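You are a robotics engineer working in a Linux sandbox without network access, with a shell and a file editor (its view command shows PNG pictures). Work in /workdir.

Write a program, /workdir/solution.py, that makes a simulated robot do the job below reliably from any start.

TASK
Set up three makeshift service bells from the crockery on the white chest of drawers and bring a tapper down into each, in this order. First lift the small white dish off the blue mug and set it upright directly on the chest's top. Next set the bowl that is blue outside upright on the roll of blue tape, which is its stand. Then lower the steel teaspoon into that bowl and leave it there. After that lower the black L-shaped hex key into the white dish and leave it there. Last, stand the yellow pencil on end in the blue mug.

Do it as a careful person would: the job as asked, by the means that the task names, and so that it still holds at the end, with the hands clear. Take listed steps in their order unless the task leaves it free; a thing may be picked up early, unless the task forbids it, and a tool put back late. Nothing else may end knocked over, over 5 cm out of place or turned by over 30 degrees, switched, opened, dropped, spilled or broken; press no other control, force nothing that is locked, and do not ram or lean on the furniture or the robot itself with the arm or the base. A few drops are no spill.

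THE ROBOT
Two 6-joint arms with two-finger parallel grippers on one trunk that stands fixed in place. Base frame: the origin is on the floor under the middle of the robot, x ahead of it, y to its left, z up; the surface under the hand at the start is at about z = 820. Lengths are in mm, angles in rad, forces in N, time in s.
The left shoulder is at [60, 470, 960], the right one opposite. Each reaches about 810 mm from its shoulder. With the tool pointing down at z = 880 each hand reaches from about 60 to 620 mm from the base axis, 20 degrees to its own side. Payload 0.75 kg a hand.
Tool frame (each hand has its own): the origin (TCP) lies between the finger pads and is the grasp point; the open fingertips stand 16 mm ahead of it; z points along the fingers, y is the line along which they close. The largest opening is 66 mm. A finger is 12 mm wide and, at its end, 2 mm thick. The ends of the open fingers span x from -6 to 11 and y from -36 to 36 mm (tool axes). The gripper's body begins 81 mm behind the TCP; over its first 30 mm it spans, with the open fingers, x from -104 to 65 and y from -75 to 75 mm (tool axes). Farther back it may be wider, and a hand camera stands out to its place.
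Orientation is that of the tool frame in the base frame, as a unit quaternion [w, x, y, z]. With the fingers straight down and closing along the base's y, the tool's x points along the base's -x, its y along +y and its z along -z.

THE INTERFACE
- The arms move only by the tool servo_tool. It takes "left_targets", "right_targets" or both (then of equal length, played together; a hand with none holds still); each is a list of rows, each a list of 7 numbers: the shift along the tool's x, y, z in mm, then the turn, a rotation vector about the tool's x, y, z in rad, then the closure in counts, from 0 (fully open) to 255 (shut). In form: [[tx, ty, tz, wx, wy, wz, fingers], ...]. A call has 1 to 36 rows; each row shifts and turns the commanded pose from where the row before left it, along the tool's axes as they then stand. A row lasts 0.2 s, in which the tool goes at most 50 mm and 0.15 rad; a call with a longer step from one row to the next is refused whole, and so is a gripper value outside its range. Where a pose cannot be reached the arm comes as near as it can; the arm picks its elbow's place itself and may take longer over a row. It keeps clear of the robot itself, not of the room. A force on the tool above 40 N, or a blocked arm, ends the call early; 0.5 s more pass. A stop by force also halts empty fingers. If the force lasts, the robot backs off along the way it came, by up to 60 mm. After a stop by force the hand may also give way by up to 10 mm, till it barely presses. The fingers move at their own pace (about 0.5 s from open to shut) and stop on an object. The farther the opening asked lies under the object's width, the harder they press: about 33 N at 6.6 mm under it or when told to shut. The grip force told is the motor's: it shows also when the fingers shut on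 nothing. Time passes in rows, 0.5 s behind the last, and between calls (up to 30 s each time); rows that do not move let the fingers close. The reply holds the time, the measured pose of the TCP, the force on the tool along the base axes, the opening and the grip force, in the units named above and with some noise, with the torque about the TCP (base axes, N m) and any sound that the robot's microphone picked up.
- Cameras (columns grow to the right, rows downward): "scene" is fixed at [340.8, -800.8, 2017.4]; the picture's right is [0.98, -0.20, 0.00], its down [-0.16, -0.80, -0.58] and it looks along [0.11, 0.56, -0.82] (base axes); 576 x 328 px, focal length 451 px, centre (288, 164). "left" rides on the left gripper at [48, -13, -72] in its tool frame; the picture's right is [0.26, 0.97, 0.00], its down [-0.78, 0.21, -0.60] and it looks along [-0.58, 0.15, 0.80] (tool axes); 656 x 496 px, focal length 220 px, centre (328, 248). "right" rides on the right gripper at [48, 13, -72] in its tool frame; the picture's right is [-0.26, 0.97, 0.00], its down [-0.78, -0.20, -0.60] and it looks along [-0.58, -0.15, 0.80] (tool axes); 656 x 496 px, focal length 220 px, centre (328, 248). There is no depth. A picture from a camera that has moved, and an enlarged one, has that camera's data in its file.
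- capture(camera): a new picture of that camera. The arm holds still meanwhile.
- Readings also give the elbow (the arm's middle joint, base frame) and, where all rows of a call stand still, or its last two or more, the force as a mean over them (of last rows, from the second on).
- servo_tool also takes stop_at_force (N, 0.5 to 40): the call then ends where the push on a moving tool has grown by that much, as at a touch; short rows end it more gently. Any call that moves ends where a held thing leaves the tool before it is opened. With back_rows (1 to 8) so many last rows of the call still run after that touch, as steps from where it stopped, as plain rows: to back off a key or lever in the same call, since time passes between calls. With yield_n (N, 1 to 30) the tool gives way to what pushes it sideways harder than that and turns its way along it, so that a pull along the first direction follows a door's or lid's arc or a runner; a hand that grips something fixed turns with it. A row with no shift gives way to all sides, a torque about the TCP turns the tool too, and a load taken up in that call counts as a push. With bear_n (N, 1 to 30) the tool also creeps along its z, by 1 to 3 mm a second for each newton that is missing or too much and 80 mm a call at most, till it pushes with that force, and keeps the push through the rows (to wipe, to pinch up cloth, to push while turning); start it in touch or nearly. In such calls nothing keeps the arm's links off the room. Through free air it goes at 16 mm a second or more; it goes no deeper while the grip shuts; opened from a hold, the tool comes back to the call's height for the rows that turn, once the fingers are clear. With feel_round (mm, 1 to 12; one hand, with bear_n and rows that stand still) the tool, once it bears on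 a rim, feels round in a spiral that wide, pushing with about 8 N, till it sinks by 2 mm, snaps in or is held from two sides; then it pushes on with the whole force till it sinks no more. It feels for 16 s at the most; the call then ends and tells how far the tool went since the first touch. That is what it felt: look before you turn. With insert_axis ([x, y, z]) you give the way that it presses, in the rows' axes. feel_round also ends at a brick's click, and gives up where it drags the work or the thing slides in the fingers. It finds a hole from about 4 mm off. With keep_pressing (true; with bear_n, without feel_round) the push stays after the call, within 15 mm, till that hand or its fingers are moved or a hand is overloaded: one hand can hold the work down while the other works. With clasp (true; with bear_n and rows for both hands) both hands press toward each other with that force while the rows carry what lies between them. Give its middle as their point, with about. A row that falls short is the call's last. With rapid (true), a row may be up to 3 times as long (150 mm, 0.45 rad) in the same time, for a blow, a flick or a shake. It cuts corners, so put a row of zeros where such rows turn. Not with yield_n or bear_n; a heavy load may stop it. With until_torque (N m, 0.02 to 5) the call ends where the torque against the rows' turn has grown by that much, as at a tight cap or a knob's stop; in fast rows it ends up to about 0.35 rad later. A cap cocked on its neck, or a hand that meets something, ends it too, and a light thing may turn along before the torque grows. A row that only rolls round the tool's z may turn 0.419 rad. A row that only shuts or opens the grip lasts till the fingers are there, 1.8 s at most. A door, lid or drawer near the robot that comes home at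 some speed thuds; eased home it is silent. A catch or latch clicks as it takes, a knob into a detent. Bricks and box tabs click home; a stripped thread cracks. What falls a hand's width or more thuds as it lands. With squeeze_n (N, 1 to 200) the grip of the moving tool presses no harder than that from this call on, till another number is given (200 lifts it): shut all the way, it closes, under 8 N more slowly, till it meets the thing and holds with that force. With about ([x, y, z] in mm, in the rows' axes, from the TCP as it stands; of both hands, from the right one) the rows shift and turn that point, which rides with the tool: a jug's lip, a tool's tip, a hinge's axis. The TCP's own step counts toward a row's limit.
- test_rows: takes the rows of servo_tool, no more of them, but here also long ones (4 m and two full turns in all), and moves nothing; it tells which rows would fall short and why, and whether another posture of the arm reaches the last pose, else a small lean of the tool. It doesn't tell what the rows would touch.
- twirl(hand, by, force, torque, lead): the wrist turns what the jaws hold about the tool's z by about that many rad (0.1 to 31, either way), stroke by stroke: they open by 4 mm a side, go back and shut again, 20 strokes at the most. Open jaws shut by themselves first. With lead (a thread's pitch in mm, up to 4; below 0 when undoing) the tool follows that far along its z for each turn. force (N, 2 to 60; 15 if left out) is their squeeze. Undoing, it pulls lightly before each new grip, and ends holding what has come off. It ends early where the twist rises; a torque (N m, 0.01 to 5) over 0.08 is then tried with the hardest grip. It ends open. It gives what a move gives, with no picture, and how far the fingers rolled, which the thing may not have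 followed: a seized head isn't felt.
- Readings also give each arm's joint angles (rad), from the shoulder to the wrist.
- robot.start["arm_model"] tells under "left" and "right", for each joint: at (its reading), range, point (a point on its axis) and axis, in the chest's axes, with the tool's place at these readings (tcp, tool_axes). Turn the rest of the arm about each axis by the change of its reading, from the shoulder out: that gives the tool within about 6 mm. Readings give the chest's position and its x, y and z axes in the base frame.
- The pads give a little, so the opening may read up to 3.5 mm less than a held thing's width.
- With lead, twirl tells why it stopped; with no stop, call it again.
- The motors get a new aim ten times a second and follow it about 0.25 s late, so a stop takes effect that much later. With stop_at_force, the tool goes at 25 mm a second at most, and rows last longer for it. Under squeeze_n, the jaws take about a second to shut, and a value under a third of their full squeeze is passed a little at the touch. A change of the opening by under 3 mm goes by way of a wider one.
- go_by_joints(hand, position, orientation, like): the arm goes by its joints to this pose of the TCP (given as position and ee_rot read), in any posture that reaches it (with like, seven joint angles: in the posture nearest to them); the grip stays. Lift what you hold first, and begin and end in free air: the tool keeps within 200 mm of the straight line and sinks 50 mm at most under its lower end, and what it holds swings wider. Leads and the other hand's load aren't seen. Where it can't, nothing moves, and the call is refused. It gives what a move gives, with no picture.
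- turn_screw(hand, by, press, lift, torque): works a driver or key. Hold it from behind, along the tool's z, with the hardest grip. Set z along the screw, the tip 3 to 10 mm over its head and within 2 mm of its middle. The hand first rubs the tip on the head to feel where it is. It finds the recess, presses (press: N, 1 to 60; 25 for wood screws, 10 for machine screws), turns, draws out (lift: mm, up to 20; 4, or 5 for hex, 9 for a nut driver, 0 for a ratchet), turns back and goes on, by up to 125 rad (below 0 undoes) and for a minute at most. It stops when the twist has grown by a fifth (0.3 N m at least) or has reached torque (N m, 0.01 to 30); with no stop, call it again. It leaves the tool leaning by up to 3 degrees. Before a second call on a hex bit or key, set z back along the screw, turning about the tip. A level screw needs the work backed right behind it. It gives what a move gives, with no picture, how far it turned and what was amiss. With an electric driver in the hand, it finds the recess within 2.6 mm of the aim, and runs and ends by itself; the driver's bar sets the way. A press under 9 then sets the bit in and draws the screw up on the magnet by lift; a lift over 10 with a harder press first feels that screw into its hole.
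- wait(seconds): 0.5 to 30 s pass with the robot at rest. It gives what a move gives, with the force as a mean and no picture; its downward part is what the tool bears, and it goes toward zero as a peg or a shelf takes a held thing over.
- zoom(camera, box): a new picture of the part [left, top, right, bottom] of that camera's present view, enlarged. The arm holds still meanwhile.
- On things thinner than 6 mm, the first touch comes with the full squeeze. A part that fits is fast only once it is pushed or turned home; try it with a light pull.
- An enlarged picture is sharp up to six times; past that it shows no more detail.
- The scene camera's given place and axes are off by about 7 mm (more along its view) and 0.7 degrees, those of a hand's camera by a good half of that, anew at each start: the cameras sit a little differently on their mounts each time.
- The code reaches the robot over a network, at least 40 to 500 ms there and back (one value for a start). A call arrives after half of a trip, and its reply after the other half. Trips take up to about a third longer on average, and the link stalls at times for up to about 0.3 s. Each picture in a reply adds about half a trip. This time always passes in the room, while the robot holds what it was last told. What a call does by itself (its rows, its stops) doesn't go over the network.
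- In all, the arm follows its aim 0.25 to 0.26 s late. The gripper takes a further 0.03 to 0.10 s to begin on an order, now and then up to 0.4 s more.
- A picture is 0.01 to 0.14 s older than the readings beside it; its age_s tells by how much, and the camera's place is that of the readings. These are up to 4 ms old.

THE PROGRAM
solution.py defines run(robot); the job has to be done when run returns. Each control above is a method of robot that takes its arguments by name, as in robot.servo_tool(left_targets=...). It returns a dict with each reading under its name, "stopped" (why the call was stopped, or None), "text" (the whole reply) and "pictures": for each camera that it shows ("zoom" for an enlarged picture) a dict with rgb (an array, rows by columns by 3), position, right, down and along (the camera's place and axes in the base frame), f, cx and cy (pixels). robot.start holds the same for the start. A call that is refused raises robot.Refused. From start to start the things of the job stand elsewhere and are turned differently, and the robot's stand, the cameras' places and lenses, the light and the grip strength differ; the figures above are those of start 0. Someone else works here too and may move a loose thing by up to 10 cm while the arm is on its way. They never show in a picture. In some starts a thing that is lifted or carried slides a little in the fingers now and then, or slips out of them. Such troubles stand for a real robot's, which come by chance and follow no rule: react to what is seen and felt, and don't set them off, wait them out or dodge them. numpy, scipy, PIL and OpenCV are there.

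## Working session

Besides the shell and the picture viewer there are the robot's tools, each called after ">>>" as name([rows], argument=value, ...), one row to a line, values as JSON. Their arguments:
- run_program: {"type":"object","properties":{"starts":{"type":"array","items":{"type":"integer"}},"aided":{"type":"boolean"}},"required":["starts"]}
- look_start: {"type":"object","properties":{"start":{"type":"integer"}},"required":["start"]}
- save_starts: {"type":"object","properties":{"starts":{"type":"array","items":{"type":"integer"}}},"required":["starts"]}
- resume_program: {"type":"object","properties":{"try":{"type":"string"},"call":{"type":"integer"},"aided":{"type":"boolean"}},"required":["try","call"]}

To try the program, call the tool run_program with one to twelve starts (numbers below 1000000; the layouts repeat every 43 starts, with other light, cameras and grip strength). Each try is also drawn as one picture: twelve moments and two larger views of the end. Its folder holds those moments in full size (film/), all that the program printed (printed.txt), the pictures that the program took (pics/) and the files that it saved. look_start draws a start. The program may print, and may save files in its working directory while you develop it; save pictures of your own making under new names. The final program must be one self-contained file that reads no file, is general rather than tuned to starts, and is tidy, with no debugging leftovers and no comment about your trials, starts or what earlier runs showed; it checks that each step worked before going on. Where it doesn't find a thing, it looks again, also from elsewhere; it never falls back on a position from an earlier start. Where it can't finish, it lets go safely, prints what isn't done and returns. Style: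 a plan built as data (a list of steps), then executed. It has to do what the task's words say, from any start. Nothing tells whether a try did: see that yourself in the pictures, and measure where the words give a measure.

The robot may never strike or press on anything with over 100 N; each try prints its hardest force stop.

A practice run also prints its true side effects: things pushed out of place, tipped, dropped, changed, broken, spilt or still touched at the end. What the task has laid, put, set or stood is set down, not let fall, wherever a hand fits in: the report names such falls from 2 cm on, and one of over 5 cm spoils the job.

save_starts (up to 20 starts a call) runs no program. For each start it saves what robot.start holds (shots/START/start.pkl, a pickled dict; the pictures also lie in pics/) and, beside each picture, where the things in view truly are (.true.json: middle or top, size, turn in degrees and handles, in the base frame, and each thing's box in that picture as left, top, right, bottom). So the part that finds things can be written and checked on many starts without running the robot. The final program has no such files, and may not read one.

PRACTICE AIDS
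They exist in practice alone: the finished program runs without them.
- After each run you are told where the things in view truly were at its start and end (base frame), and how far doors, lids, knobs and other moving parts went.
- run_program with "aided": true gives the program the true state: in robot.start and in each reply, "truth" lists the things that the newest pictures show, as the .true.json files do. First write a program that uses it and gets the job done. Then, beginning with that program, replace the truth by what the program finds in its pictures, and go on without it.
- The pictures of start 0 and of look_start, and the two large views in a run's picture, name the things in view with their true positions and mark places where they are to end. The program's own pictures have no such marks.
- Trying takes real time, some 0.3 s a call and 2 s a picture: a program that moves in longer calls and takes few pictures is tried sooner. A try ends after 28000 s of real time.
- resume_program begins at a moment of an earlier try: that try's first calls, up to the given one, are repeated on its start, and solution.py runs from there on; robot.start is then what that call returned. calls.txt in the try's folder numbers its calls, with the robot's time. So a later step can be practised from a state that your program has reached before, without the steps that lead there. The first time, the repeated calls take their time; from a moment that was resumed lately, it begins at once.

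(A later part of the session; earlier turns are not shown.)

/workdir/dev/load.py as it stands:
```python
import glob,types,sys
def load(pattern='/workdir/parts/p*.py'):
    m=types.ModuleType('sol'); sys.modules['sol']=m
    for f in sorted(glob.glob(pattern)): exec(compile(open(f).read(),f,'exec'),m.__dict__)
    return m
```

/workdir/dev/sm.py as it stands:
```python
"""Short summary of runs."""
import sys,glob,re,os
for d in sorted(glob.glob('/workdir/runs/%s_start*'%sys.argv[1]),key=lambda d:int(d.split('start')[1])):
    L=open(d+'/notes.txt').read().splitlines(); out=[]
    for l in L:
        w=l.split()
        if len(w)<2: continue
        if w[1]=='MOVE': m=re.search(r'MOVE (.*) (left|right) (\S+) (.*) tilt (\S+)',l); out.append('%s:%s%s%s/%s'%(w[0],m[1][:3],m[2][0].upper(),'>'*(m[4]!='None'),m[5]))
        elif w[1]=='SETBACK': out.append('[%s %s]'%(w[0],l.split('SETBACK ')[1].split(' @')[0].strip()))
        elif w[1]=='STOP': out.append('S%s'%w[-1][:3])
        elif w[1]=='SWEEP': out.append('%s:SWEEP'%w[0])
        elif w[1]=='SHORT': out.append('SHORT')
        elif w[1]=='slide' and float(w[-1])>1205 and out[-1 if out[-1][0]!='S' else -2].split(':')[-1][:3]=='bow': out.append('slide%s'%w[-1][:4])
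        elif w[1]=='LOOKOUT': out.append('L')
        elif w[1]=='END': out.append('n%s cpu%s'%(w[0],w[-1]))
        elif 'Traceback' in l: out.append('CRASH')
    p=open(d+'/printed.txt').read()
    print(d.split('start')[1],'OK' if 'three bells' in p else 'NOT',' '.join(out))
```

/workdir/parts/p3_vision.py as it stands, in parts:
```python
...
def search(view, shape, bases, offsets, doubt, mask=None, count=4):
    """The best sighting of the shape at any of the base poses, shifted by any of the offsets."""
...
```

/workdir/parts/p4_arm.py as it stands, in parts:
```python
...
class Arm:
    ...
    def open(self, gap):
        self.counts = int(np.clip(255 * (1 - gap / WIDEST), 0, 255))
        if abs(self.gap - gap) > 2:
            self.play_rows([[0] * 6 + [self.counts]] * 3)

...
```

>>> run_program(starts=[116,117,129,130,131,132,133,134,135,136,137,138], aided=true)

```text
start 116: the program ran to its end; ended at 418 s after 253 calls; force stops 0; side effects: none; picture: runs/036_start116/film.png
truly, at the start (base frame, mm): small dish middle [470.0, -81.0, 926.0], turned 90.0 degrees; white chest top top [511.0, 100.0, 820.0], turned -90.0 degrees; cereal bowl middle [530.0, 69.0, 854.0], turned 90.0 degrees; masking tape middle [611.0, 327.0, 832.0], turned -146.0 degrees; teaspoon middle [416.0, 204.0, 827.0], turned 158.0 degrees; hex key middle [379.0, 383.0, 822.0], turned 107.0 degrees; pencil middle [320.0, -117.0, 824.0], turned -61.0 degrees; mug middle [470.0, -63.0, 867.0], turned 90.0 degrees; water bottle middle [470.0, 509.0, 926.0], turned -110.0 degrees
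truly, at the end (base frame, mm): small dish middle [367.0, 10.0, 831.0], turned 88.0 degrees; white chest top top [511.0, 100.0, 820.0], turned -90.0 degrees; cereal bowl middle [612.0, 326.0, 871.0], turned 93.0 degrees; masking tape middle [613.0, 326.0, 832.0], turned -146.0 degrees; teaspoon middle [638.0, 321.0, 882.0], turned 166.0 degrees; hex key middle [372.0, -6.0, 838.0], turned 104.0 degrees; pencil middle [470.0, -63.0, 897.0], turned -94.0 degrees; mug middle [470.0, -63.0, 867.0], turned 90.0 degrees
truly, parts that move: top white chest drawer slides from 0 (shut) to 343 (open) mm: 0 at the start, 0 to 0 on the way, 0 at the end; second white chest drawer slides from 0 (shut) to 343 (open) mm: 0 at the start, 0 to 0 on the way, 0 at the end
Setback: the pencil is not where it was.
The three bells are set up, each with its tapper.

start 117: the program ran to its end; ended at 500 s after 284 calls; force stops 0; side effects: none; picture: runs/036_start117/film.png
truly, at the start (base frame, mm): small dish middle [470.0, -192.0, 926.0], turned 90.0 degrees; white chest top top [511.0, 200.0, 820.0], turned -90.0 degrees; cereal bowl middle [542.0, 4.0, 854.0], turned -85.0 degrees; masking tape middle [568.0, 223.0, 832.0], turned 100.0 degrees; teaspoon middle [339.0, 31.0, 827.0], turned 3.0 degrees; hex key middle [366.0, 229.0, 822.0], turned 180.0 degrees; pencil middle [360.0, -170.0, 824.0], turned -52.0 degrees; mug middle [470.0, -174.0, 867.0], turned 90.0 degrees; lid middle [470.0, 398.0, 1030.0], turned -110.0 degrees; water bottle middle [470.0, 398.0, 926.0], turned -110.0 degrees
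truly, at the end (base frame, mm): small dish middle [390.0, -62.0, 831.0], turned 89.0 degrees; white chest top top [511.0, 200.0, 820.0], turned -90.0 degrees; cereal bowl middle [567.0, 225.0, 871.0], turned -24.0 degrees; masking tape middle [567.0, 225.0, 832.0], turned 100.0 degrees; teaspoon middle [567.0, 199.0, 883.0], turned 91.0 degrees; hex key middle [404.0, -68.0, 838.0], turned 165.0 degrees; pencil middle [470.0, -173.0, 898.0], turned -79.0 degrees; mug middle [470.0, -174.0, 867.0], turned 90.0 degrees; lid middle [470.0, 398.0, 1030.0], turned -110.0 degrees
truly, parts that move: top white chest drawer slides from 0 (shut) to 343 (open) mm: 0 at the start, 0 to 0 on the way, 0 at the end; second white chest drawer slides from 0 (shut) to 343 (open) mm: 0 at the start, 0 to 0 on the way, 0 at the end
Setback: the bowl is not where it was.
The three bells are set up, each with its tapper.

start 129: the program ran to its end; ended at 461 s after 260 calls; force stops 0; side effects: none; picture: runs/036_start129/film.png
truly, at the start (base frame, mm): small dish middle [470.0, -78.0, 926.0], turned 90.0 degrees; white chest top top [511.0, 100.0, 820.0], turned -90.0 degrees; cereal bowl middle [627.0, 67.0, 854.0], turned -57.0 degrees; masking tape middle [668.0, 280.0, 832.0], turned 43.0 degrees; teaspoon middle [393.0, 114.0, 827.0], turned 0.0 degrees; hex key middle [396.0, 225.0, 822.0], turned -124.0 degrees; pencil middle [408.0, 29.0, 824.0], turned -170.0 degrees; mug middle [470.0, -60.0, 867.0], turned 90.0 degrees
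truly, at the end (base frame, mm): small dish middle [367.0, -122.0, 831.0], turned 104.0 degrees; white chest top top [511.0, 100.0, 820.0], turned -90.0 degrees; cereal bowl middle [670.0, 279.0, 870.0], turned -54.0 degrees; masking tape middle [670.0, 279.0, 832.0], turned 44.0 degrees; teaspoon middle [686.0, 260.0, 883.0], turned 134.0 degrees; hex key middle [379.0, -140.0, 839.0], turned 136.0 degrees; pencil middle [471.0, -97.0, 898.0], turned -86.0 degrees; mug middle [469.0, -60.0, 867.0], turned 90.0 degrees
truly, parts that move: top white chest drawer slides from 0 (shut) to 343 (open) mm: 0 at the start, 0 to 0 on the way, 0 at the end; second white chest drawer slides from 0 (shut) to 343 (open) mm: 0 at the start, 0 to 0 on the way, 0 at the end
Setback: the hex key is not where it was.
The three bells are set up, each with its tapper.

start 130: the program ran to its end; ended at 524 s after 286 calls; force stops 0; side effects: none; picture: runs/036_start130/film.png
truly, at the start (base frame, mm): small dish middle [528.0, -140.0, 926.0], turned 90.0 degrees; white chest top top [511.0, 100.0, 820.0], turned -90.0 degrees; cereal bowl middle [661.0, -92.0, 854.0], turned 177.0 degrees; masking tape middle [573.0, 277.0, 832.0], turned 88.0 degrees; teaspoon middle [343.0, 93.0, 827.0], turned 100.0 degrees; hex key middle [400.0, 283.0, 822.0], turned -150.0 degrees; pencil middle [297.0, -105.0, 824.0], turned 97.0 degrees; mug middle [528.0, -122.0, 867.0], turned 90.0 degrees; lid middle [528.0, 450.0, 1030.0], turned -110.0 degrees
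truly, at the end (base frame, mm): small dish middle [396.0, -102.0, 831.0], turned 105.0 degrees; white chest top top [511.0, 100.0, 820.0], turned -90.0 degrees; cereal bowl middle [576.0, 277.0, 870.0], turned -170.0 degrees; masking tape middle [576.0, 277.0, 832.0], turned 89.0 degrees; hex key middle [413.0, -115.0, 839.0], turned 150.0 degrees; pencil middle [542.0, -151.0, 898.0], turned 148.0 degrees; mug middle [528.0, -122.0, 867.0], turned 90.0 degrees
truly, parts that move: top white chest drawer slides from 0 (shut) to 343 (open) mm: 0 at the start, 0 to 0 on the way, 0 at the end; second white chest drawer slides from 0 (shut) to 343 (open) mm: 0 at the start, 0 to 0 on the way, 0 at the end
Setback: the fingers have no sound grip on the hex key.
The three bells are set up, each with its tapper.

start 131: the program ran to its end; ended at 510 s after 326 calls; force stops 0; side effects: none; picture: runs/036_start131/film.png
truly, at the start (base frame, mm): small dish middle [470.0, -180.0, 926.0], turned 90.0 degrees; white chest top top [511.0, 200.0, 820.0], turned -90.0 degrees; cereal bowl middle [640.0, -123.0, 854.0], turned -162.0 degrees; masking tape middle [549.0, 95.0, 832.0], turned 39.0 degrees; teaspoon middle [354.0, 32.0, 827.0], turned -174.0 degrees; hex key middle [353.0, 119.0, 822.0], turned 9.0 degrees; pencil middle [352.0, -33.0, 824.0], turned 12.0 degrees; mug middle [470.0, -162.0, 867.0], turned 90.0 degrees; lid middle [470.0, 410.0, 1030.0], turned -110.0 degrees; water bottle middle [470.0, 410.0, 926.0], turned -110.0 degrees
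truly, at the end (base frame, mm): small dish middle [364.0, -120.0, 831.0], turned 85.0 degrees; cereal bowl middle [548.0, 96.0, 870.0], turned 150.0 degrees; masking tape middle [549.0, 96.0, 832.0], turned 38.0 degrees; teaspoon middle [574.0, 90.0, 882.0], turned 168.0 degrees; hex key middle [350.0, -123.0, 838.0], turned 14.0 degrees; pencil middle [464.0, -163.0, 898.0], turned -84.0 degrees; mug middle [470.0, -163.0, 867.0], turned 89.0 degrees; lid middle [470.0, 410.0, 1030.0], turned -110.0 degrees
truly, parts that move: top white chest drawer slides from 0 (shut) to 343 (open) mm: 0 at the start, 0 to 0 on the way, 0 at the end; second white chest drawer slides from 0 (shut) to 343 (open) mm: 0 at the start, 0 to 0 on the way, 0 at the end
Setback: the hex key has slipped from the fingers.
The three bells are set up, each with its tapper.

start 132: the program ran to its end; ended at 433 s after 246 calls; force stops 0; side effects: none; picture: runs/036_start132/film.png
truly, at the start (base frame, mm): small dish middle [556.0, -140.0, 926.0], turned 90.0 degrees; white chest top top [511.0, 100.0, 820.0], turned -90.0 degrees; cereal bowl middle [585.0, 27.0, 854.0], turned 177.0 degrees; masking tape middle [645.0, 302.0, 832.0], turned 32.0 degrees; teaspoon middle [479.0, 191.0, 827.0], turned 26.0 degrees; hex key middle [319.0, 190.0, 822.0], turned -138.0 degrees; pencil middle [452.0, 12.0, 824.0], turned -66.0 degrees; mug middle [556.0, -122.0, 867.0], turned 90.0 degrees
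truly, at the end (base frame, mm): small dish middle [369.0, -18.0, 831.0], turned 92.0 degrees; white chest top top [511.0, 100.0, 820.0], turned -90.0 degrees; cereal bowl middle [645.0, 304.0, 870.0], turned -138.0 degrees; masking tape middle [645.0, 304.0, 832.0], turned 32.0 degrees; teaspoon middle [663.0, 285.0, 882.0], turned 137.0 degrees; hex key middle [383.0, -17.0, 838.0], turned -166.0 degrees; pencil middle [542.0, -127.0, 898.0], turned -32.0 degrees; mug middle [555.0, -122.0, 867.0], turned 90.0 degrees
truly, parts that move: top white chest drawer slides from 0 (shut) to 343 (open) mm: 0 at the start, 0 to 0 on the way, 0 at the end; second white chest drawer slides from 0 (shut) to 343 (open) mm: 0 at the start, 0 to 0 on the way, 0 at the end
The three bells are set up, each with its tapper.

start 133: the program ran to its end; ended at 540 s after 305 calls; force stops 0; side effects: none; picture: runs/036_start133/film.png
truly, at the start (base frame, mm): small dish middle [470.0, -228.0, 926.0], turned 90.0 degrees; white chest top top [511.0, 100.0, 820.0], turned -90.0 degrees; cereal bowl middle [625.0, -103.0, 854.0], turned -81.0 degrees; masking tape middle [471.0, 175.0, 832.0], turned -15.0 degrees; teaspoon middle [468.0, -37.0, 827.0], turned 82.0 degrees; hex key middle [319.0, 114.0, 822.0], turned -131.0 degrees; pencil middle [345.0, -155.0, 824.0], turned -43.0 degrees; mug middle [470.0, -210.0, 867.0], turned 90.0 degrees; lid middle [470.0, 362.0, 1030.0], turned -110.0 degrees; water bottle middle [470.0, 362.0, 926.0], turned -110.0 degrees
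truly, at the end (base frame, mm): small dish middle [357.0, -279.0, 831.0], turned 94.0 degrees; white chest top top [511.0, 100.0, 820.0], turned -90.0 degrees; cereal bowl middle [470.0, 178.0, 871.0], turned -33.0 degrees; masking tape middle [470.0, 178.0, 832.0], turned -15.0 degrees; teaspoon middle [464.0, 152.0, 883.0], turned 74.0 degrees; hex key middle [362.0, -266.0, 838.0], turned -106.0 degrees; pencil middle [463.0, -211.0, 897.0], turned -66.0 degrees; mug middle [470.0, -210.0, 867.0], turned 90.0 degrees; lid middle [470.0, 362.0, 1030.0], turned -110.0 degrees; water bottle middle [470.0, 362.0, 926.0], turned -110.0 degrees
truly, parts that move: top white chest drawer slides from 0 (shut) to 343 (open) mm: 0 at the start, 0 to 0 on the way, 0 at the end; second white chest drawer slides from 0 (shut) to 343 (open) mm: 0 at the start, 0 to 0 on the way, 0 at the end
The three bells are set up, each with its tapper.

start 134: the program ran to its end; ended at 491 s after 295 calls; force stops 0; side effects: none; picture: runs/036_start134/film.png
truly, at the start (base frame, mm): small dish middle [470.0, -211.0, 926.0], turned 90.0 degrees; white chest top top [511.0, 200.0, 820.0], turned -90.0 degrees; cereal bowl middle [641.0, -129.0, 854.0], turned -155.0 degrees; masking tape middle [562.0, 96.0, 832.0], turned 48.0 degrees; teaspoon middle [398.0, -44.0, 827.0], turned -96.0 degrees; hex key middle [340.0, 93.0, 822.0], turned -68.0 degrees; pencil middle [328.0, -176.0, 824.0], turned 85.0 degrees; mug middle [470.0, -193.0, 867.0], turned 90.0 degrees; lid middle [470.0, 379.0, 1030.0], turned -110.0 degrees; water bottle middle [470.0, 379.0, 926.0], turned -110.0 degrees
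truly, at the end (base frame, mm): small dish middle [402.0, 129.0, 831.0], turned 168.0 degrees; white chest top top [511.0, 200.0, 820.0], turned -90.0 degrees; cereal bowl middle [565.0, 96.0, 870.0], turned -154.0 degrees; masking tape middle [564.0, 96.0, 832.0], turned 48.0 degrees; teaspoon middle [589.0, 84.0, 883.0], turned 150.0 degrees; hex key middle [401.0, 141.0, 839.0], turned -76.0 degrees; pencil middle [482.0, -225.0, 898.0], turned 125.0 degrees; mug middle [470.0, -193.0, 867.0], turned 90.0 degrees; lid middle [470.0, 379.0, 1030.0], turned -110.0 degrees; water bottle middle [470.0, 379.0, 926.0], turned -110.0 degrees
truly, parts that move: top white chest drawer slides from 0 (shut) to 343 (open) mm: 0 at the start, 0 to 0 on the way, 0 at the end; second white chest drawer slides from 0 (shut) to 343 (open) mm: 0 at the start, 0 to 0 on the way, 0 at the end
The three bells are set up, each with its tapper.

start 135: the program ran to its end; ended at 401 s after 250 calls; force stops 0; side effects: none; picture: runs/036_start135/film.png
truly, at the start (base frame, mm): small dish middle [470.0, -252.0, 926.0], turned 90.0 degrees; white chest top top [511.0, 100.0, 820.0], turned -90.0 degrees; cereal bowl middle [641.0, -123.0, 854.0], turned -15.0 degrees; masking tape middle [492.0, 92.0, 832.0], turned -80.0 degrees; teaspoon middle [345.0, -31.0, 827.0], turned 169.0 degrees; hex key middle [328.0, 186.0, 822.0], turned -57.0 degrees; pencil middle [344.0, -219.0, 824.0], turned -42.0 degrees; mug middle [470.0, -234.0, 867.0], turned 90.0 degrees; lid middle [470.0, 338.0, 1030.0], turned -110.0 degrees; water bottle middle [470.0, 338.0, 926.0], turned -110.0 degrees
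truly, at the end (base frame, mm): small dish middle [372.0, 97.0, 831.0], turned 157.0 degrees; white chest top top [511.0, 100.0, 820.0], turned -90.0 degrees; cereal bowl middle [492.0, 91.0, 870.0], turned -1.0 degrees; masking tape middle [492.0, 91.0, 832.0], turned -80.0 degrees; teaspoon middle [518.0, 84.0, 883.0], turned 162.0 degrees; hex key middle [373.0, 112.0, 838.0], turned -90.0 degrees; pencil middle [462.0, -235.0, 897.0], turned -65.0 degrees; mug middle [470.0, -234.0, 867.0], turned 90.0 degrees; lid middle [470.0, 338.0, 1030.0], turned -110.0 degrees; water bottle middle [470.0, 338.0, 926.0], turned -110.0 degrees
truly, parts that move: top white chest drawer slides from 0 (shut) to 343 (open) mm: 0 at the start, 0 to 0 on the way, 0 at the end; second white chest drawer slides from 0 (shut) to 343 (open) mm: 0 at the start, 0 to 0 on the way, 0 at the end
Setback: the pencil is not where it was.
The three bells are set up, each with its tapper.

start 136: the program ran to its end; ended at 398 s after 249 calls; force stops 0; side effects: none; picture: runs/036_start136/film.png
truly, at the start (base frame, mm): small dish middle [590.0, -40.0, 926.0], turned 90.0 degrees; white chest top top [511.0, 200.0, 820.0], turned -90.0 degrees; cereal bowl middle [650.0, 110.0, 854.0], turned 90.0 degrees; masking tape middle [631.0, 390.0, 832.0], turned -126.0 degrees; teaspoon middle [361.0, 185.0, 827.0], turned -163.0 degrees; hex key middle [360.0, 297.0, 822.0], turned -67.0 degrees; pencil middle [504.0, -32.0, 824.0], turned 87.0 degrees; mug middle [590.0, -22.0, 867.0], turned 90.0 degrees
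truly, at the end (base frame, mm): small dish middle [365.0, 23.0, 831.0], turned 65.0 degrees; white chest top top [511.0, 200.0, 820.0], turned -90.0 degrees; cereal bowl middle [628.0, 389.0, 871.0], turned 121.0 degrees; masking tape middle [629.0, 389.0, 832.0], turned -126.0 degrees; teaspoon middle [654.0, 395.0, 882.0], turned -162.0 degrees; hex key middle [373.0, 33.0, 838.0], turned -120.0 degrees; pencil middle [608.0, -41.0, 897.0], turned -170.0 degrees; mug middle [591.0, -24.0, 867.0], turned 87.0 degrees
truly, parts that move: top white chest drawer slides from 0 (shut) to 343 (open) mm: 0 at the start, 0 to 0 on the way, 0 at the end; second white chest drawer slides from 0 (shut) to 343 (open) mm: 0 at the start, 0 to 0 on the way, 0 at the end
The three bells are set up, each with its tapper.

start 137: the program ran to its end; ended at 815 s after 409 calls; force stops 0; side effects: none; picture: runs/036_start137/film.png
truly, at the start (base frame, mm): small dish middle [520.0, -317.0, 926.0], turned 90.0 degrees; white chest top top [561.0, 100.0, 820.0], turned -90.0 degrees; cereal bowl middle [655.0, -173.0, 854.0], turned 173.0 degrees; masking tape middle [541.0, 102.0, 832.0], turned -29.0 degrees; teaspoon middle [397.0, -83.0, 827.0], turned 12.0 degrees; hex key middle [425.0, -21.0, 822.0], turned 4.0 degrees; pencil middle [401.0, -272.0, 824.0], turned -61.0 degrees; mug middle [520.0, -299.0, 867.0], turned 90.0 degrees; lid middle [520.0, 273.0, 1030.0], turned -110.0 degrees; water bottle middle [520.0, 273.0, 926.0], turned -110.0 degrees
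truly, at the end (base frame, mm): small dish middle [427.0, -162.0, 831.0], turned 76.0 degrees; cereal bowl middle [537.0, 106.0, 871.0], turned -173.0 degrees; masking tape middle [537.0, 106.0, 832.0], turned -30.0 degrees; teaspoon middle [551.0, 84.0, 883.0], turned 121.0 degrees; hex key middle [414.0, -161.0, 838.0], turned -1.0 degrees; pencil middle [519.0, -298.0, 898.0], turned -79.0 degrees; mug middle [519.0, -299.0, 867.0], turned 90.0 degrees; lid middle [520.0, 273.0, 1030.0], turned -110.0 degrees
truly, parts that move: top white chest drawer slides from 0 (shut) to 343 (open) mm: 0 at the start, 0 to 0 on the way, 0 at the end; second white chest drawer slides from 0 (shut) to 343 (open) mm: 0 at the start, 0 to 0 on the way, 0 at the end
Setback: the bowl doesn't show where it was.
Setback: the bowl doesn't show where it was.
Setback: the spoon has slipped from the fingers.
The three bells are set up, each with its tapper.

start 138: the program ran to its end; ended at 489 s after 272 calls; force stops 0; side effects: none; picture: runs/036_start138/film.png
truly, at the start (base frame, mm): small dish middle [470.0, -154.0, 926.0], turned 90.0 degrees; white chest top top [511.0, 150.0, 820.0], turned -90.0 degrees; cereal bowl middle [631.0, -59.0, 854.0], turned 147.0 degrees; masking tape middle [582.0, 196.0, 832.0], turned 96.0 degrees; teaspoon middle [301.0, 140.0, 827.0], turned 89.0 degrees; hex key middle [454.0, 144.0, 822.0], turned -73.0 degrees; pencil middle [384.0, -132.0, 824.0], turned 81.0 degrees; mug middle [470.0, -136.0, 867.0], turned 90.0 degrees; lid middle [470.0, 436.0, 1030.0], turned -110.0 degrees; water bottle middle [470.0, 436.0, 926.0], turned -110.0 degrees
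truly, at the end (base frame, mm): small dish middle [525.0, 40.0, 831.0], turned 150.0 degrees; white chest top top [511.0, 150.0, 820.0], turned -90.0 degrees; cereal bowl middle [584.0, 197.0, 871.0], turned 150.0 degrees; masking tape middle [584.0, 197.0, 832.0], turned 96.0 degrees; teaspoon middle [597.0, 175.0, 883.0], turned 120.0 degrees; hex key middle [540.0, 40.0, 838.0], turned 180.0 degrees; pencil middle [485.0, -165.0, 897.0], turned 141.0 degrees; mug middle [470.0, -136.0, 867.0], turned 90.0 degrees
truly, parts that move: top white chest drawer slides from 0 (shut) to 343 (open) mm: 0 at the start, 0 to 0 on the way, 0 at the end; second white chest drawer slides from 0 (shut) to 343 (open) mm: 0 at the start, 0 to 0 on the way, 0 at the end
The three bells are set up, each with its tapper.
```

```bash
cd /workdir && python dev/sm.py 036; grep -E "TRUTH|MAP| map |MOVE|SETB|shut|release" runs/036_start130/notes.txt | tail -32 | cut -c1-235; echo; awk '$1>=40 && $1<=135' runs/036_start137/notes.txt | grep -E "TRUTH|MAP| map |MOVE|SETB|find|locate" | cut -c1-200 | head -60
```

```text
116 OK L 13:disR>/17 55:bowL/18 93:spoL/0 137:hexL/0 176:penR/25 [183 the pencil is not where it was] 189:penR/25 n253 cpu116
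117 OK 5:disR>/17 44:bowL/18 [50 the bowl is not where it was] 57:bowR>/18 93:bowL/18 131:spoL/0 181:hexL/15 224:penR/12 n284 cpu114
129 OK L 12:disR>/17 48:bowL/23 94:spoL/0 139:hexL/15 [144 the hex key is not where it was] 149:hexL/15 197:penR/25 n260 cpu97
130 OK 7:disR>/17 41:bowR>/23 slide1239 87:bowL/18 126:spoL/0 165:hexL/15 [180 the fingers have no sound grip on the hex key] 186:hexL/15 236:penR/25 n286 cpu133
131 OK 7:disR>/17 46:bowR>/18 86:bowL/40 slide1246 140:spoL/0 190:hexL/15 [207 the hex key has slipped from the fingers] 213:hexR/30 264:penR/25 n326 cpu92
132 OK 7:disR>/17 41:bowL/18 91:spoL/0 144:hexL/0 188:penL/12 n246 cpu110
133 OK 7:disR>/17 42:bowR>/18 88:bowL/18 123:spoR>/15 167:spoL/0 212:hexR/30 252:penR/25 n305 cpu143
134 OK 9:disR>/34 54:bowR>/18 103:bowL/18 151:spoL/15 199:hexL/0 244:penR/25 n295 cpu126
135 OK 7:disR>/17 50:bowR/34 96:spoL/15 150:hexL/0 192:penR/25 [195 the pencil is not where it was] 200:penR/25 n250 cpu108
136 OK 5:disR>/34 55:bowL/18 107:spoL/0 154:hexL/0 201:penR/25 n249 cpu69
137 OK 7:disR>/17 49:bowR>/18 87:bowL/40 [98 the bowl doesn't show where it was] 105:bowR>/18 143:bowL/40 [147 the bowl doesn't show where it was] 154:bowL/40 slide1247 199:spoR>/15 242:spoL/0 [257 the spoon has slipped from the fingers] 263:spoL/0 310:hexR/15 351:penR/12 n409 cpu267
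138 OK 5:disR>/34 47:bowR>/23 slide1211 98:bowL/18 137:spoL/0 180:hexL/15 223:penR/25 n272 cpu144
 126 map mug 1.00 dish 0.96 bowl 0.94 tape 0.76 bott 0.75 
 126 map penc 0.95 hex  1.00 spoo 0.76 
 126 MAP mug [ 533 -130  820] t0 | tape [581 285 820] t0 | bott [535 455 820] t0 | penc [300 -95 819] t0 | hex  [397 304 820] t0 | dish [401 -95 820] t0 | spoo [348  99 820] t0 | bowl [581 286 837] t0
 126 TRUTH dish [ 396 -102  831] y105 t0 | bowl [576 277 870] y-169 t1 | tape [576 277 832] y89 t0 | poon [343  93 827] y100 t0 |  key [400 283 822] y-150 t0 | ncil [ 297 -105  824] y97 t0 | mug [ 528 -122  867] y90 t0 
 126 MOVE spoon left 0.1 None tilt 0 
 139 shut 5.7 [-1.9  1.7  2.3  0.2 -0.1 -0.3]  @ [341  93] z[818 836] y100 t7
 159 release [ 2.  -2.  -0.1 -0.5 -0.7  0.1]  @ [584 255] z[842 926] y106 t30
 165 map mug 1.00 dish 0.97 bowl 0.81 tape 0.78 bott 0.73 
 165 map penc 0.91 hex  1.00 spoo? 0.53 
 165 MAP mug [ 533 -130  820] t0 | tape [581 284 820] t0 | bott [535 455 820] t0 | penc [300 -92 819] t0 | hex  [397 304 820] t0 | dish [401 -95 820] t0 | bowl [581 287 837] t0 | spoo [584 253 885] t37
 165 TRUTH dish [ 396 -102  831] y105 t0 | bowl [576 277 870] y-170 t1 | tape [576 277 832] y89 t0 | poon [585 253 882] y106 t33 |  key [400 283 822] y-150 t0 | ncil [ 297 -105  824] y97 t0 | mug [ 528 -122  867] y90 t0 
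 165 MOVE hex key left 0.6 None tilt 15 
 180 shut 0.1 [-0.1 -0.7 -0.3  0.1 -0.4  0.3]  @ [465 346] z[820 825] y-150 t0
 180 SETBACK the fingers have no sound grip on the hex key  @ [465 346] z[820 825] y-150 t0
 186 map mug 1.00 dish 0.97 bowl 0.93 tape 0.78 bott 0.78 
 186 map penc 0.95 hex ? 1.00 spoo? 0.59 
 186 MAP mug [ 533 -130  820] t0 | tape [581 284 820] t0 | bott [534 455 820] t0 | penc [300 -95 819] t0 | dish [401 -95 820] t0 | bowl [581 286 837] t1 | hex  [463 367 820] t0 | spoo [585 254 885] t37
 186 TRUTH dish [ 396 -102  831] y105 t0 | bowl [576 277 870] y-170 t1 | tape [576 277 832] y89 t0 | poon [585 253 882] y106 t33 |  key [465 346 822] y-150 t0 | ncil [ 297 -105  824] y97 t0 | mug [ 528 -122  867] y90 t0 
 186 MOVE hex key left 0.6 None tilt 15 
 202 shut 4.8 [-0.2  0.   0.   0.1 -0.3 -0.2]  @ [465 346] z[820 825] y-150 t0
 228 release [ 0.3 -0.4 -3.2 -0.3  0.  -0. ]  @ [ 413 -114] z[823 858] y150 t18
 236 map mug 1.00 dish 0.95 bowl 0.96 tape 0.79 bott 0.75 
 236 map penc 0.91 hex  1.00 spoo? 0.54 
 236 MAP mug [ 533 -130  820] t0 | tape [581 284 820] t0 | bott [534 455 820] t0 | penc [300 -92 819] t0 | dish [401 -95 820] t1 | bowl [581 286 837] t1 | hex  [426 -96 838] t15 | spoo [584 254 885] t37
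 236 TRUTH dish [ 396 -102  831] y105 t0 | bowl [576 277 870] y-170 t1 | tape [576 277 832] y89 t0 | poon [585 253 882] y106 t33 |  key [ 413 -115  839] y150 t16 | ncil [ 297 -105  824] y97 t0 | mug [ 528 -122  867] y90 t0 
 236 MOVE pencil right 0.6 None tilt 25 
 251 shut 5.9 [ 0.4  0.1  1.1  0.1  0.1 -0.2]  @ [ 298 -105] z[820 828] y97 t2
 279 release [ 1.6 -0.9 -7.9 -0.2 -0.3 -0. ]  @ [ 534 -144] z[826 997] y150 t80
 286 map mug 0.96 dish 0.94 bowl 0.95 tape 0.79 bott 0.75 
 286 map penc? 0.73 hex  1.00 spoo? 0.67 
 286 MAP mug [ 533 -130  820] t0 | tape [581 284 820] t0 | bott [535 455 820] t0 | dish [401 -95 820] t1 | bowl [581 286 837] t1 | hex  [426 -97 838] t15 | penc [ 545 -141  900] t127 | spoo [586 255 884] t37
 286 TRUTH dish [ 396 -102  831] y105 t0 | bowl [576 277 870] y-170 t1 | tape [576 277 832] y89 t0 | poon [585 253 882] y106 t33 |  key [ 413 -115  839] y150 t16 | ncil [ 542 -151  898] y148 t62 | mug [ 528 -122  867] y90 t0 

  49 map mug 0.98 dish 0.94 bowl 0.94 tape 1.00 bott 0.67 
  49 map penc 1.00 hex  1.00 spoo? 0.63 
  49 MAP mug [ 520 -319  820] t0 | bowl [ 656 -174  820] t0 | tape [542  99 820] t0 | bott [520 263 819] t0 | penc [ 400 -274  820] t0 | hex  [426 -38 819] t0 | dish [ 427 -165  820] t0 | spoo [398 -9
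  49 TRUTH dish [ 426 -162  831] y76 t0 | bowl [ 655 -173  854] y173 t0 | tape [541 102 832] y-29 t0 | poon [397 -83 827] y12 t0 |  key [425 -21 822] y4 t0 | ncil [ 401 -272  824] y-61 t0 | mug [ 519 
  49 MOVE bowl right 3.9 [566.7 -63.9 820. ] tilt 18 
  54 locate 0.78 [-0.4  0.3 -0.2  1.1  0.8 -4.1] [ 3.6 -4.5  1.3] 
  54 find bowl 0.89/0.82/2.44 [-0.4 -0.1  0.5  0.1  0.   0. ]  @ [ 655 -173] z[820 888] y173 t0
  56 locate 0.74 [-0.3  0.2 -0.2  1.   0.7 -4.1] [ 3.6 -4.2  1.7] 
  56 find bowl 0.87/0.68/2.44 [-0.2  0.1  0.1  0.1  0.1  0.2]  @ [ 655 -173] z[820 888] y173 t0
  63 locate 0.69 [-0.3  0.3 -0.2  1.   0.7 -4. ] [ 3.6 -4.1  1.6] 
  71 locate 0.76 [-0.6  0.3 -0.3  0.8  1.  -4.5] [ 2.9 -1.2  1.8] 
  72 locate 0.76 [-0.7  0.3 -0.3  0.9  1.1 -4.5] [ 2.8 -0.7  1.8] 
  87 map mug 0.98 dish 0.98 bowl 1.00 tape 1.00 bott 0.67 
  87 map penc 1.00 hex  1.00 spoo? 0.66 
  87 MAP mug [ 520 -319  820] t0 | tape [542  99 820] t0 | bott [520 263 819] t0 | penc [ 400 -274  820] t0 | hex  [426 -38 819] t0 | dish [ 426 -165  820] t0 | bowl [565 -62 820] t0 | spoo [397 -91 8
  87 TRUTH dish [ 426 -162  831] y76 t0 | bowl [564 -61 854] y173 t0 | tape [541 102 832] y-29 t0 | poon [397 -83 827] y12 t0 |  key [425 -21 822] y4 t0 | ncil [ 401 -272  824] y-61 t0 | mug [ 519 -29
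  87 MOVE bowl left 2.3 None tilt 40 
  89 locate 0.78 [-0.2 -0.  -0.2  1.4 -0.8 -1.5] [-1.7 -3.8  0.2] 
  93 locate 0.60 [-0.2  0.2 -0.1  0.5  0.  -1.9] [ 2.5 -6.1 -1.4] 
  93 find bowl 0.56/0.77/2.44 [ 0.1 -0.2  0.1  0.  -0.  -0.1]  @ [564 -61] z[820 888] y173 t0
  98 locate 0.43 [-0.2  0.2 -0.1  0.5  0.  -1.9] [ 2.5 -6.1 -1.4] 
  98 find bowl 0.16/0.98/2.07 [-18.8 -14.6  -0.6  -0.    0.1   0.1]  @ [ 563 -160] z[820 888] y172 t0
  98 SETBACK the bowl doesn't show where it was  @ [ 563 -160] z[820 888] y172 t0
 105 map mug 0.98 dish 0.94 bowl? 0.96 tape 1.00 bott 0.67 
 105 map penc 1.00 hex  1.00 spoo? 0.68 
 105 MAP mug [ 520 -319  820] t0 | tape [542  99 820] t0 | bott [520 263 819] t0 | penc [ 400 -274  820] t0 | hex  [426 -38 819] t0 | dish [ 426 -165  820] t0 | bowl [ 564 -162  820] t0 | spoo [397 -9
 105 TRUTH dish [ 426 -162  831] y76 t0 | bowl [ 563 -160  854] y172 t0 | tape [541 102 832] y-29 t0 | poon [397 -83 827] y12 t0 |  key [425 -21 822] y4 t0 | ncil [ 401 -272  824] y-61 t0 | mug [ 519 
 105 MOVE bowl right 4.0 [566.7 -63.9 820. ] tilt 18 
 108 locate 0.77 [-0.6  0.3 -0.2  0.6  1.1 -4.1] [ 2.9 -0.2  1.7] 
 108 find bowl 0.95/0.77/2.44 [-0.2 -0.1  0.2 -0.   0.1  0.2]  @ [ 563 -160] z[820 888] y172 t0
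 110 locate 0.73 [-0.6  0.4 -0.2  0.7  1.  -4.3] [ 2.6 -0.3  2. ] 
 110 find bowl 0.86/0.66/2.44 [-0.2 -0.   0.   0.   0.1  0.1]  @ [ 563 -160] z[820 888] y172 t0
 117 locate 0.72 [-0.6  0.4 -0.2  0.7  1.1 -4.3] [ 2.7 -0.3  1.9] 
 126 locate 0.60 [-0.6  0.1 -0.2  0.9  1.1 -4.4] [ 2.9 -1.7  1.3] 
 128 locate 0.59 [-0.7  0.1 -0.2  1.   1.1 -4.5] [ 3.1 -2.1  1.3] 
```

```bash
cd /workdir && awk '$1>=143 && $1<=199' runs/036_start137/notes.txt | grep -E "TRUTH|MOVE|SETB|find|locate|shut|load" | cut -c1-160; ls runs/036_start137/pics | grep -E "left" | grep png | head -20
```

```text
 143 TRUTH dish [ 426 -162  831] y76 t0 | bowl [566 -58 854] y174 t0 | tape [541 102 832] y-29 t0 | poon [397 -83 827] y12 t0 |  key [425 -21 822] y4 t0 | ncil 
 143 MOVE bowl left 2.4 None tilt 40 
 147 locate 0.76 [-0.6  0.  -0.2  2.2 -0.7 -2.2] [-0.6 -3.2 -2.5] 
 147 find bowl 0.41/0.62/2.42 [-0.  -0.4 -0.1 -0.   0.   0. ]  @ [566 -58] z[820 888] y174 t0
 147 SETBACK the bowl doesn't show where it was  @ [566 -58] z[820 888] y174 t0
 154 TRUTH dish [ 426 -162  831] y76 t0 | bowl [566 -58 854] y174 t0 | tape [541 102 832] y-29 t0 | poon [397 -83 827] y12 t0 |  key [425 -21 822] y4 t0 | ncil 
 154 MOVE bowl left 3.1 None tilt 40 
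 158 locate 0.60 [-0.6 -0.1 -0.3  1.7 -0.2 -2.8] [ 1.5 -2.9 -1.5] 
 158 find bowl 0.68/0.87/2.45 [-0.6 -0.1  0.5 -0.1  0.1  0.4]  @ [566 -58] z[820 888] y174 t0
 161 locate 0.66 [-0.6 -0.1 -0.3  1.8 -0.2 -2.8] [ 1.5 -2.7 -1.6] 
 161 find bowl 0.89/0.77/2.44 [-0.2 -0.4 -0.  -0.1  0.1  0.4]  @ [566 -58] z[820 888] y174 t0
 166 shut 10.4 [ 0.3 -0.2 -1.4  0.1  0.3  0.1]  @ [568 -61] z[818 893] y172 t2
 170 load bowl 1.00 0.41 [-4.   4.3 -0.4 -1.3  0.   2.8] gap 10.3  @ [550 -45] z[872 949] y171 t3
 170 locate 0.59 [-0.7 -0.2 -0.3  1.8 -0.3 -2.5] [ 1.8 -2.2 -1.3] 
 176 load bowl 0.43 0.41 [ 1.3 -0.1 -0.3 -0.   0.5 -0.4] gap 10.3  @ [541  99] z[886 956] y-172 t1
 176 locate 0.72 [-0.8 -0.  -0.5  1.5 -0.  -2.2] [ 3.8 -0.3 -2.6] 
 176 find tape 0.99/0.36/0.80 [-0.1  0.1  0.1  0.   0.1  0.2]  @ [541  99] z[886 956] y-172 t1
 179 find tape 1.00/0.63/0.93 [-0.1 -0.6  0.1  0.   0.   0. ]  @ [541  99] z[886 956] y-172 t1
 182 load bowl 0.81 0.41 [-0.2  0.3  0.5  0.  -0.1  0.1] gap 10.3  @ [540 101] z[874 944] y-172 t1
 182 locate 0.74 [-0.8  0.  -0.8  1.6  0.1 -2.3] [ 4.  -0.6 -3.2] 
 183 load bowl 0.82 0.41 [ 0.  0. -0. -0.  0. -0.] gap 10.3  @ [540 101] z[874 944] y-172 t1
 183 locate 0.72 [-0.8  0.  -0.8  1.6  0.  -2.4] [ 4.1 -0.8 -3.2] 
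 199 TRUTH dish [ 426 -162  831] y76 t0 | bowl [538 103 871] y-173 t2 | tape [538 102 832] y-30 t0 | poon [397 -83 827] y12 t0 |  key [425 -21 822] y4 t0 | ncil
 199 MOVE spoon right 1.9 [366.7  46.1 820. ] tilt 15 
000_left.png
109_left.png
113_left.png
119_left.png
174_left.png
187_left.png
190_left.png
200_left.png
206_left.png
212_left.png
213_left.png
278_left.png
281_left.png
302_left.png
305_left.png
317_left.png
320_left.png
323_left.png
324_left.png
```

```bash
cd /workdir && python - <<'EOF'
import cv2,numpy as np
ims=[cv2.imread('/workdir/runs/036_start137/pics/%03d_left.png'%n) for n in (113,174,187,206)]
cv2.imwrite('/tmp/m.png',np.vstack([np.hstack(ims[:2]),np.hstack(ims[2:])]))
EOF
cat dev/rp.py dev/looks.py; python - <<'EOF'
import glob,re,numpy as np,collections
R=collections.defaultdict(list)
for d in sorted(glob.glob('/workdir/runs/03[0456]_start*')):
    for l in open(d+'/notes.txt'):
        m=re.search(r'find (\D+) (\S+)/(\S+)/(\S+) (\[.*?\])',l)
        if m and float(m[4])>1.01: R[m[1]].append((float(m[2]),d[-7:]))
for k,v in R.items(): v.sort(); print(k,len(v),v[:10])
EOF
```

```text
"""Replays a logged run offline."""
import pickle,glob,cv2,numpy as np,os
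def calls(run,rgb=True):
    d=glob.glob(f'/workdir/runs/{run}')[0]; f=open(d+'/calls.pkl','rb'); out=[]
    while True:
        try: out.append(pickle.load(f))
        except (EOFError,pickle.UnpicklingError): break
    files=sorted(glob.glob(d+'/pics/*.png'),key=lambda f:(int(os.path.basename(f).split('_')[0]),f)); k=0
    for c in out:
        for cam in sorted(c[3]['pictures']):
            if k<len(files): c[3]['pictures'][cam]['file']=files[k]
            k+=1
    return d,out
def full(d,c):
    n,name,kw,r=c; r=dict(r); r['pictures']={k:dict(p,rgb=np.ascontiguousarray(cv2.imread(p['file'])[:,:,::-1])) for k,p in r['pictures'].items()}
    return r
def pic(run,n):
    d,c=calls(run); return list(full(d,c[n])['pictures'].values())[0]['rgb']
class End(BaseException): pass
class Replay:
    class Refused(Exception): pass
    def __init__(s,run,stop=10**9):
        s.d,s.c=calls(run); s.start=full(s.d,s.c[0]); s.n=0; s.stop=stop; s.truth={t['name']:t for t in s.start.get('truth',[])}
    def __getattr__(s,name):
        def call(**kw):
            s.n+=1
            if s.n>=len(s.c) or s.n>s.stop: raise End('end')
            if s.c[s.n][1]!=name: raise End('diverged at %d: %s, logged %s'%(s.n,name,s.c[s.n][1]))
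            r=full(s.d,s.c[s.n])
            for t in r.get('truth',[]): s.truth[t['name']]=t
            return r
        return call
import sys,numpy as np,cv2
from load import load
S=sys.modules.get('sol') or load()
from rp import *; from harness import tpose,N; from mos import mosaic
S.note=lambda *a:None
np.set_printoptions(precision=1,suppress=True,linewidth=200)
ALL=(S.DISH,S.BOWL,S.TAPE,S.MUG,S.BOTTLE,S.SPOON,S.KEY,S.PENCIL)
class Fake: pass
def true_table(T): return S.Table(S.shift(T['white chest top']['top']),{s:tpose(S,T,s) for s in ALL if N[s.name] in T and T[N[s.name]]['tilt']<6})
def looks(run):
    d,C=calls(run); f=Fake(); f.start=full(d,C[0]); arms={h:S.Arm(f,h) for h in('left','right')}; T={}
    for c in C:
        n,name,kw,r=c
        for t in r.get('truth',[]): T[t['name']]=t
        if 'left_position' in r:
            for a in arms.values(): a.take_reading(r)
        if name=='capture' and kw['camera']!='scene':
            a=arms[kw['camera']]; f.capture=lambda camera:full(d,c); t=true_table(T); v=a.view(t.top)
            a.locate(v,S.Table(t.top,{s:P for s,P in t.things.items() if P[2,3]<=825 or s is S.DISH}).landmarks(v))
            yield n,a,v,t,dict(T)
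def ortho(v,P,xs,ys,z,k=4):
    X,Y=np.meshgrid(np.arange(*xs,1/k),np.arange(*ys,1/k)); pts=np.stack([X,Y,np.broadcast_to(z,X.shape)],-1) if not isinstance(z,str) else np.stack([X,0*X,-Y],-1)
    uv=v.project(S.place(P,pts.reshape(-1,3))).reshape(*X.shape,2).astype(np.float32)
    im=cv2.remap(v.rgb,uv,None,cv2.INTER_CUBIC)
    for x in range(int(np.ceil(xs[0]/10))*10,xs[1],10): im[:(8 if x%50 else 20),int((x-xs[0])*k)]=(255,0,0)
    for y in range(int(np.ceil(ys[0]/10))*10,ys[1],10): im[int((y-ys[0])*k),:(8 if y%50 else 20)]=(255,0,0)
    return im
def draw(v,items,im=None,col=(255,0,0)):
    im=v.rgb.copy() if im is None else im
    for s,P in items:
        if P is None: continue
        for u in v.edges(s,P,v.open)[1]: cv2.circle(im,(int(u[0]*16),int(u[1]*16)),14,col,-1,cv2.LINE_AA,4)
    return im
dish 96 [(0.69, 'start93'), (0.69, 'tart138'), (0.7, 'tart101'), (0.7, 'tart104'), (0.71, 'tart100'), (0.71, 'tart103'), (0.71, 'tart132'), (0.72, 'start99'), (0.73, 'start99'), (0.74, 'start62')]
bowl 178 [(0.16, 'tart137'), (0.41, 'tart137'), (0.56, 'tart137'), (0.68, 'tart137'), (0.7, 'tart111'), (0.71, 'start63'), (0.74, 'tart100'), (0.76, 'start52'), (0.76, 'start56'), (0.77, 'start99')]
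spoon 116 [(0.59, 'tart113'), (0.61, 'tart113'), (0.61, 'tart132'), (0.62, 'tart107'), (0.62, 'tart111'), (0.63, 'tart132'), (0.64, 'start56'), (0.64, 'start94'), (0.65, 'tart107'), (0.65, 'tart137')]
hex key 113 [(0.85, 'tart111'), (0.85, 'tart117'), (0.88, 'tart133'), (0.89, 'start99'), (0.91, 'tart117'), (0.92, 'tart138'), (0.93, 'start52'), (0.93, 'start56'), (0.93, 'start60'), (0.93, 'start60')]
pencil 103 [(0.48, 'tart113'), (0.64, 'tart132'), (0.66, 'tart110'), (0.68, 'tart100'), (0.7, 'start65'), (0.7, 'start66'), (0.71, 'tart115'), (0.73, 'tart108'), (0.73, 'tart113'), (0.74, 'start94')]
```

View /tmp/m.png

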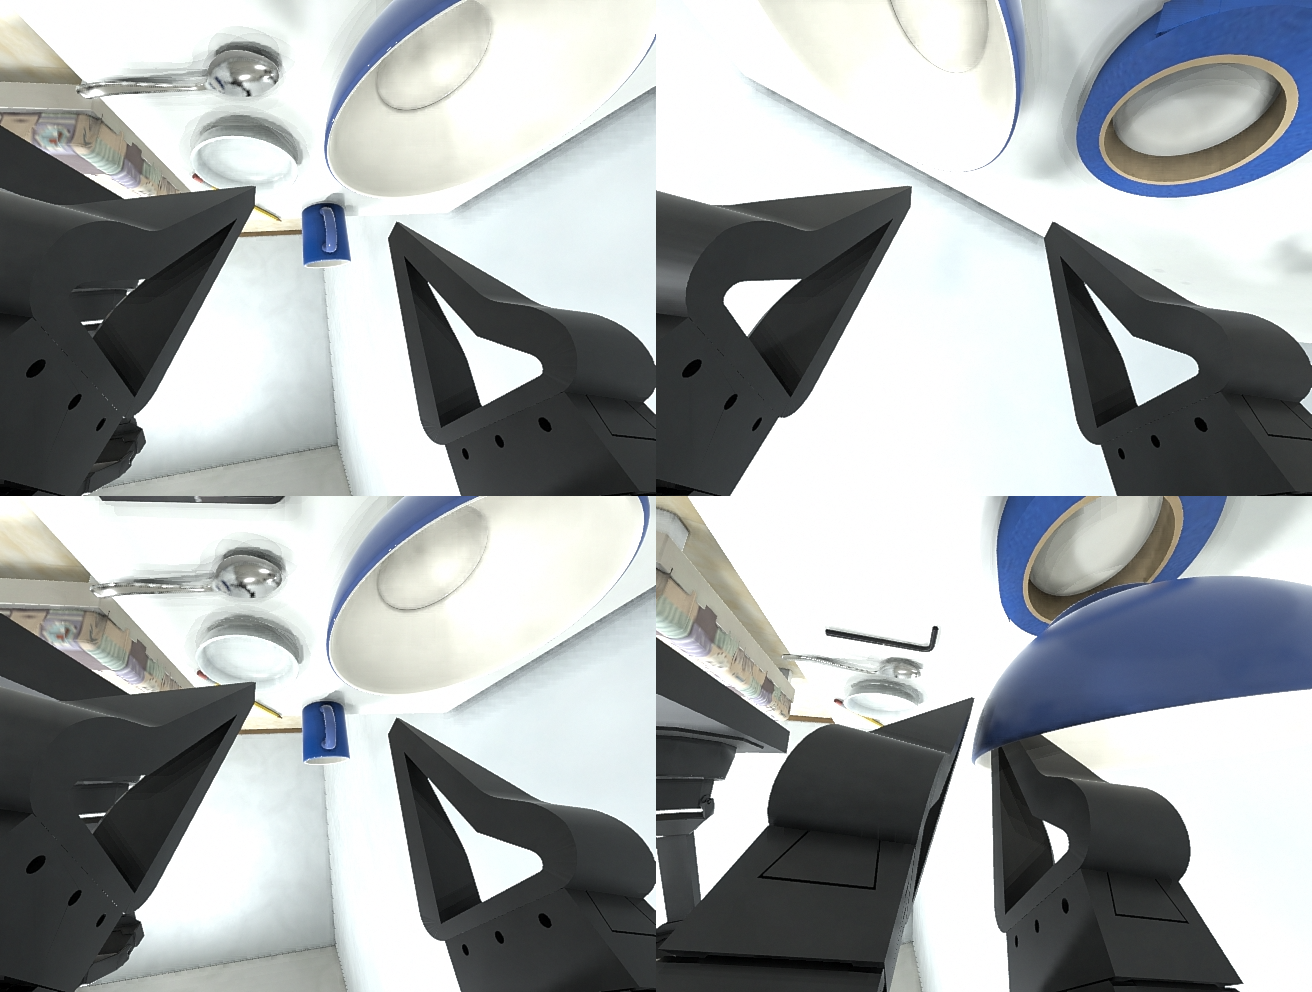

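```bash
cd /workdir && python - <<'EOF'
import glob,cv2,numpy as np
R={}
for d in sorted(glob.glob('/workdir/runs/0[123]*_start*')):
    s=int(d.split('start')[1])
    if s in R: continue
    out=[]
    for cam in('zoom','left','right'):
        fs=sorted(glob.glob(d+'/pics/*_%s.png'%cam))[(0 if cam=='zoom' else 1):][:3]
        ims=[cv2.imread(f) for f in fs]
        out.append((np.mean([(i.min(-1)>=250).mean() for i in ims]),np.mean([np.percentile(i.mean(-1),80) for i in ims])) if ims else (0,200))
    R[s]=out
for k,cam in enumerate(('zoom','left','right')):
    print(cam,'sat',[(s,round(R[s][k][0],2)) for s in sorted(R,key=lambda s:-R[s][k][0])[:9]])
    print(cam,'dark',[(s,round(R[s][k][1])) for s in sorted(R,key=lambda s:R[s][k][1])[:6]])
print(len(R))
EOF
```

```text
zoom sat [(65, np.float64(0.28)), (48, np.float64(0.08)), (5, np.float64(0.01)), (18, np.float64(0.0)), (72, np.float64(0.0)), (25, np.float64(0.0)), (27, np.float64(0.0)), (69, np.float64(0.0)), (63, np.float64(0.0))]
zoom dark [(66, 118), (16, 155), (101, 159), (68, 159), (28, 161), (74, 164)]
left sat [(137, np.float64(0.17)), (10, np.float64(0.1)), (63, np.float64(0.08)), (73, np.float64(0.06)), (20, np.float64(0.02)), (11, np.float64(0.01)), (14, np.float64(0.01)), (28, np.float64(0.01)), (26, np.float64(0.01))]
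left dark [(112, 129), (111, 135), (133, 144), (9, 147), (74, 148), (54, 154)]
right sat [(115, np.float64(0.05)), (73, np.float64(0.04)), (10, np.float64(0.04)), (65, np.float64(0.02)), (63, np.float64(0.01)), (131, np.float64(0.01)), (72, np.float64(0.0)), (130, np.float64(0.0)), (27, np.float64(0.0))]
right dark [(97, 145), (59, 154), (112, 154), (67, 157), (110, 158), (101, 161)]
105
```

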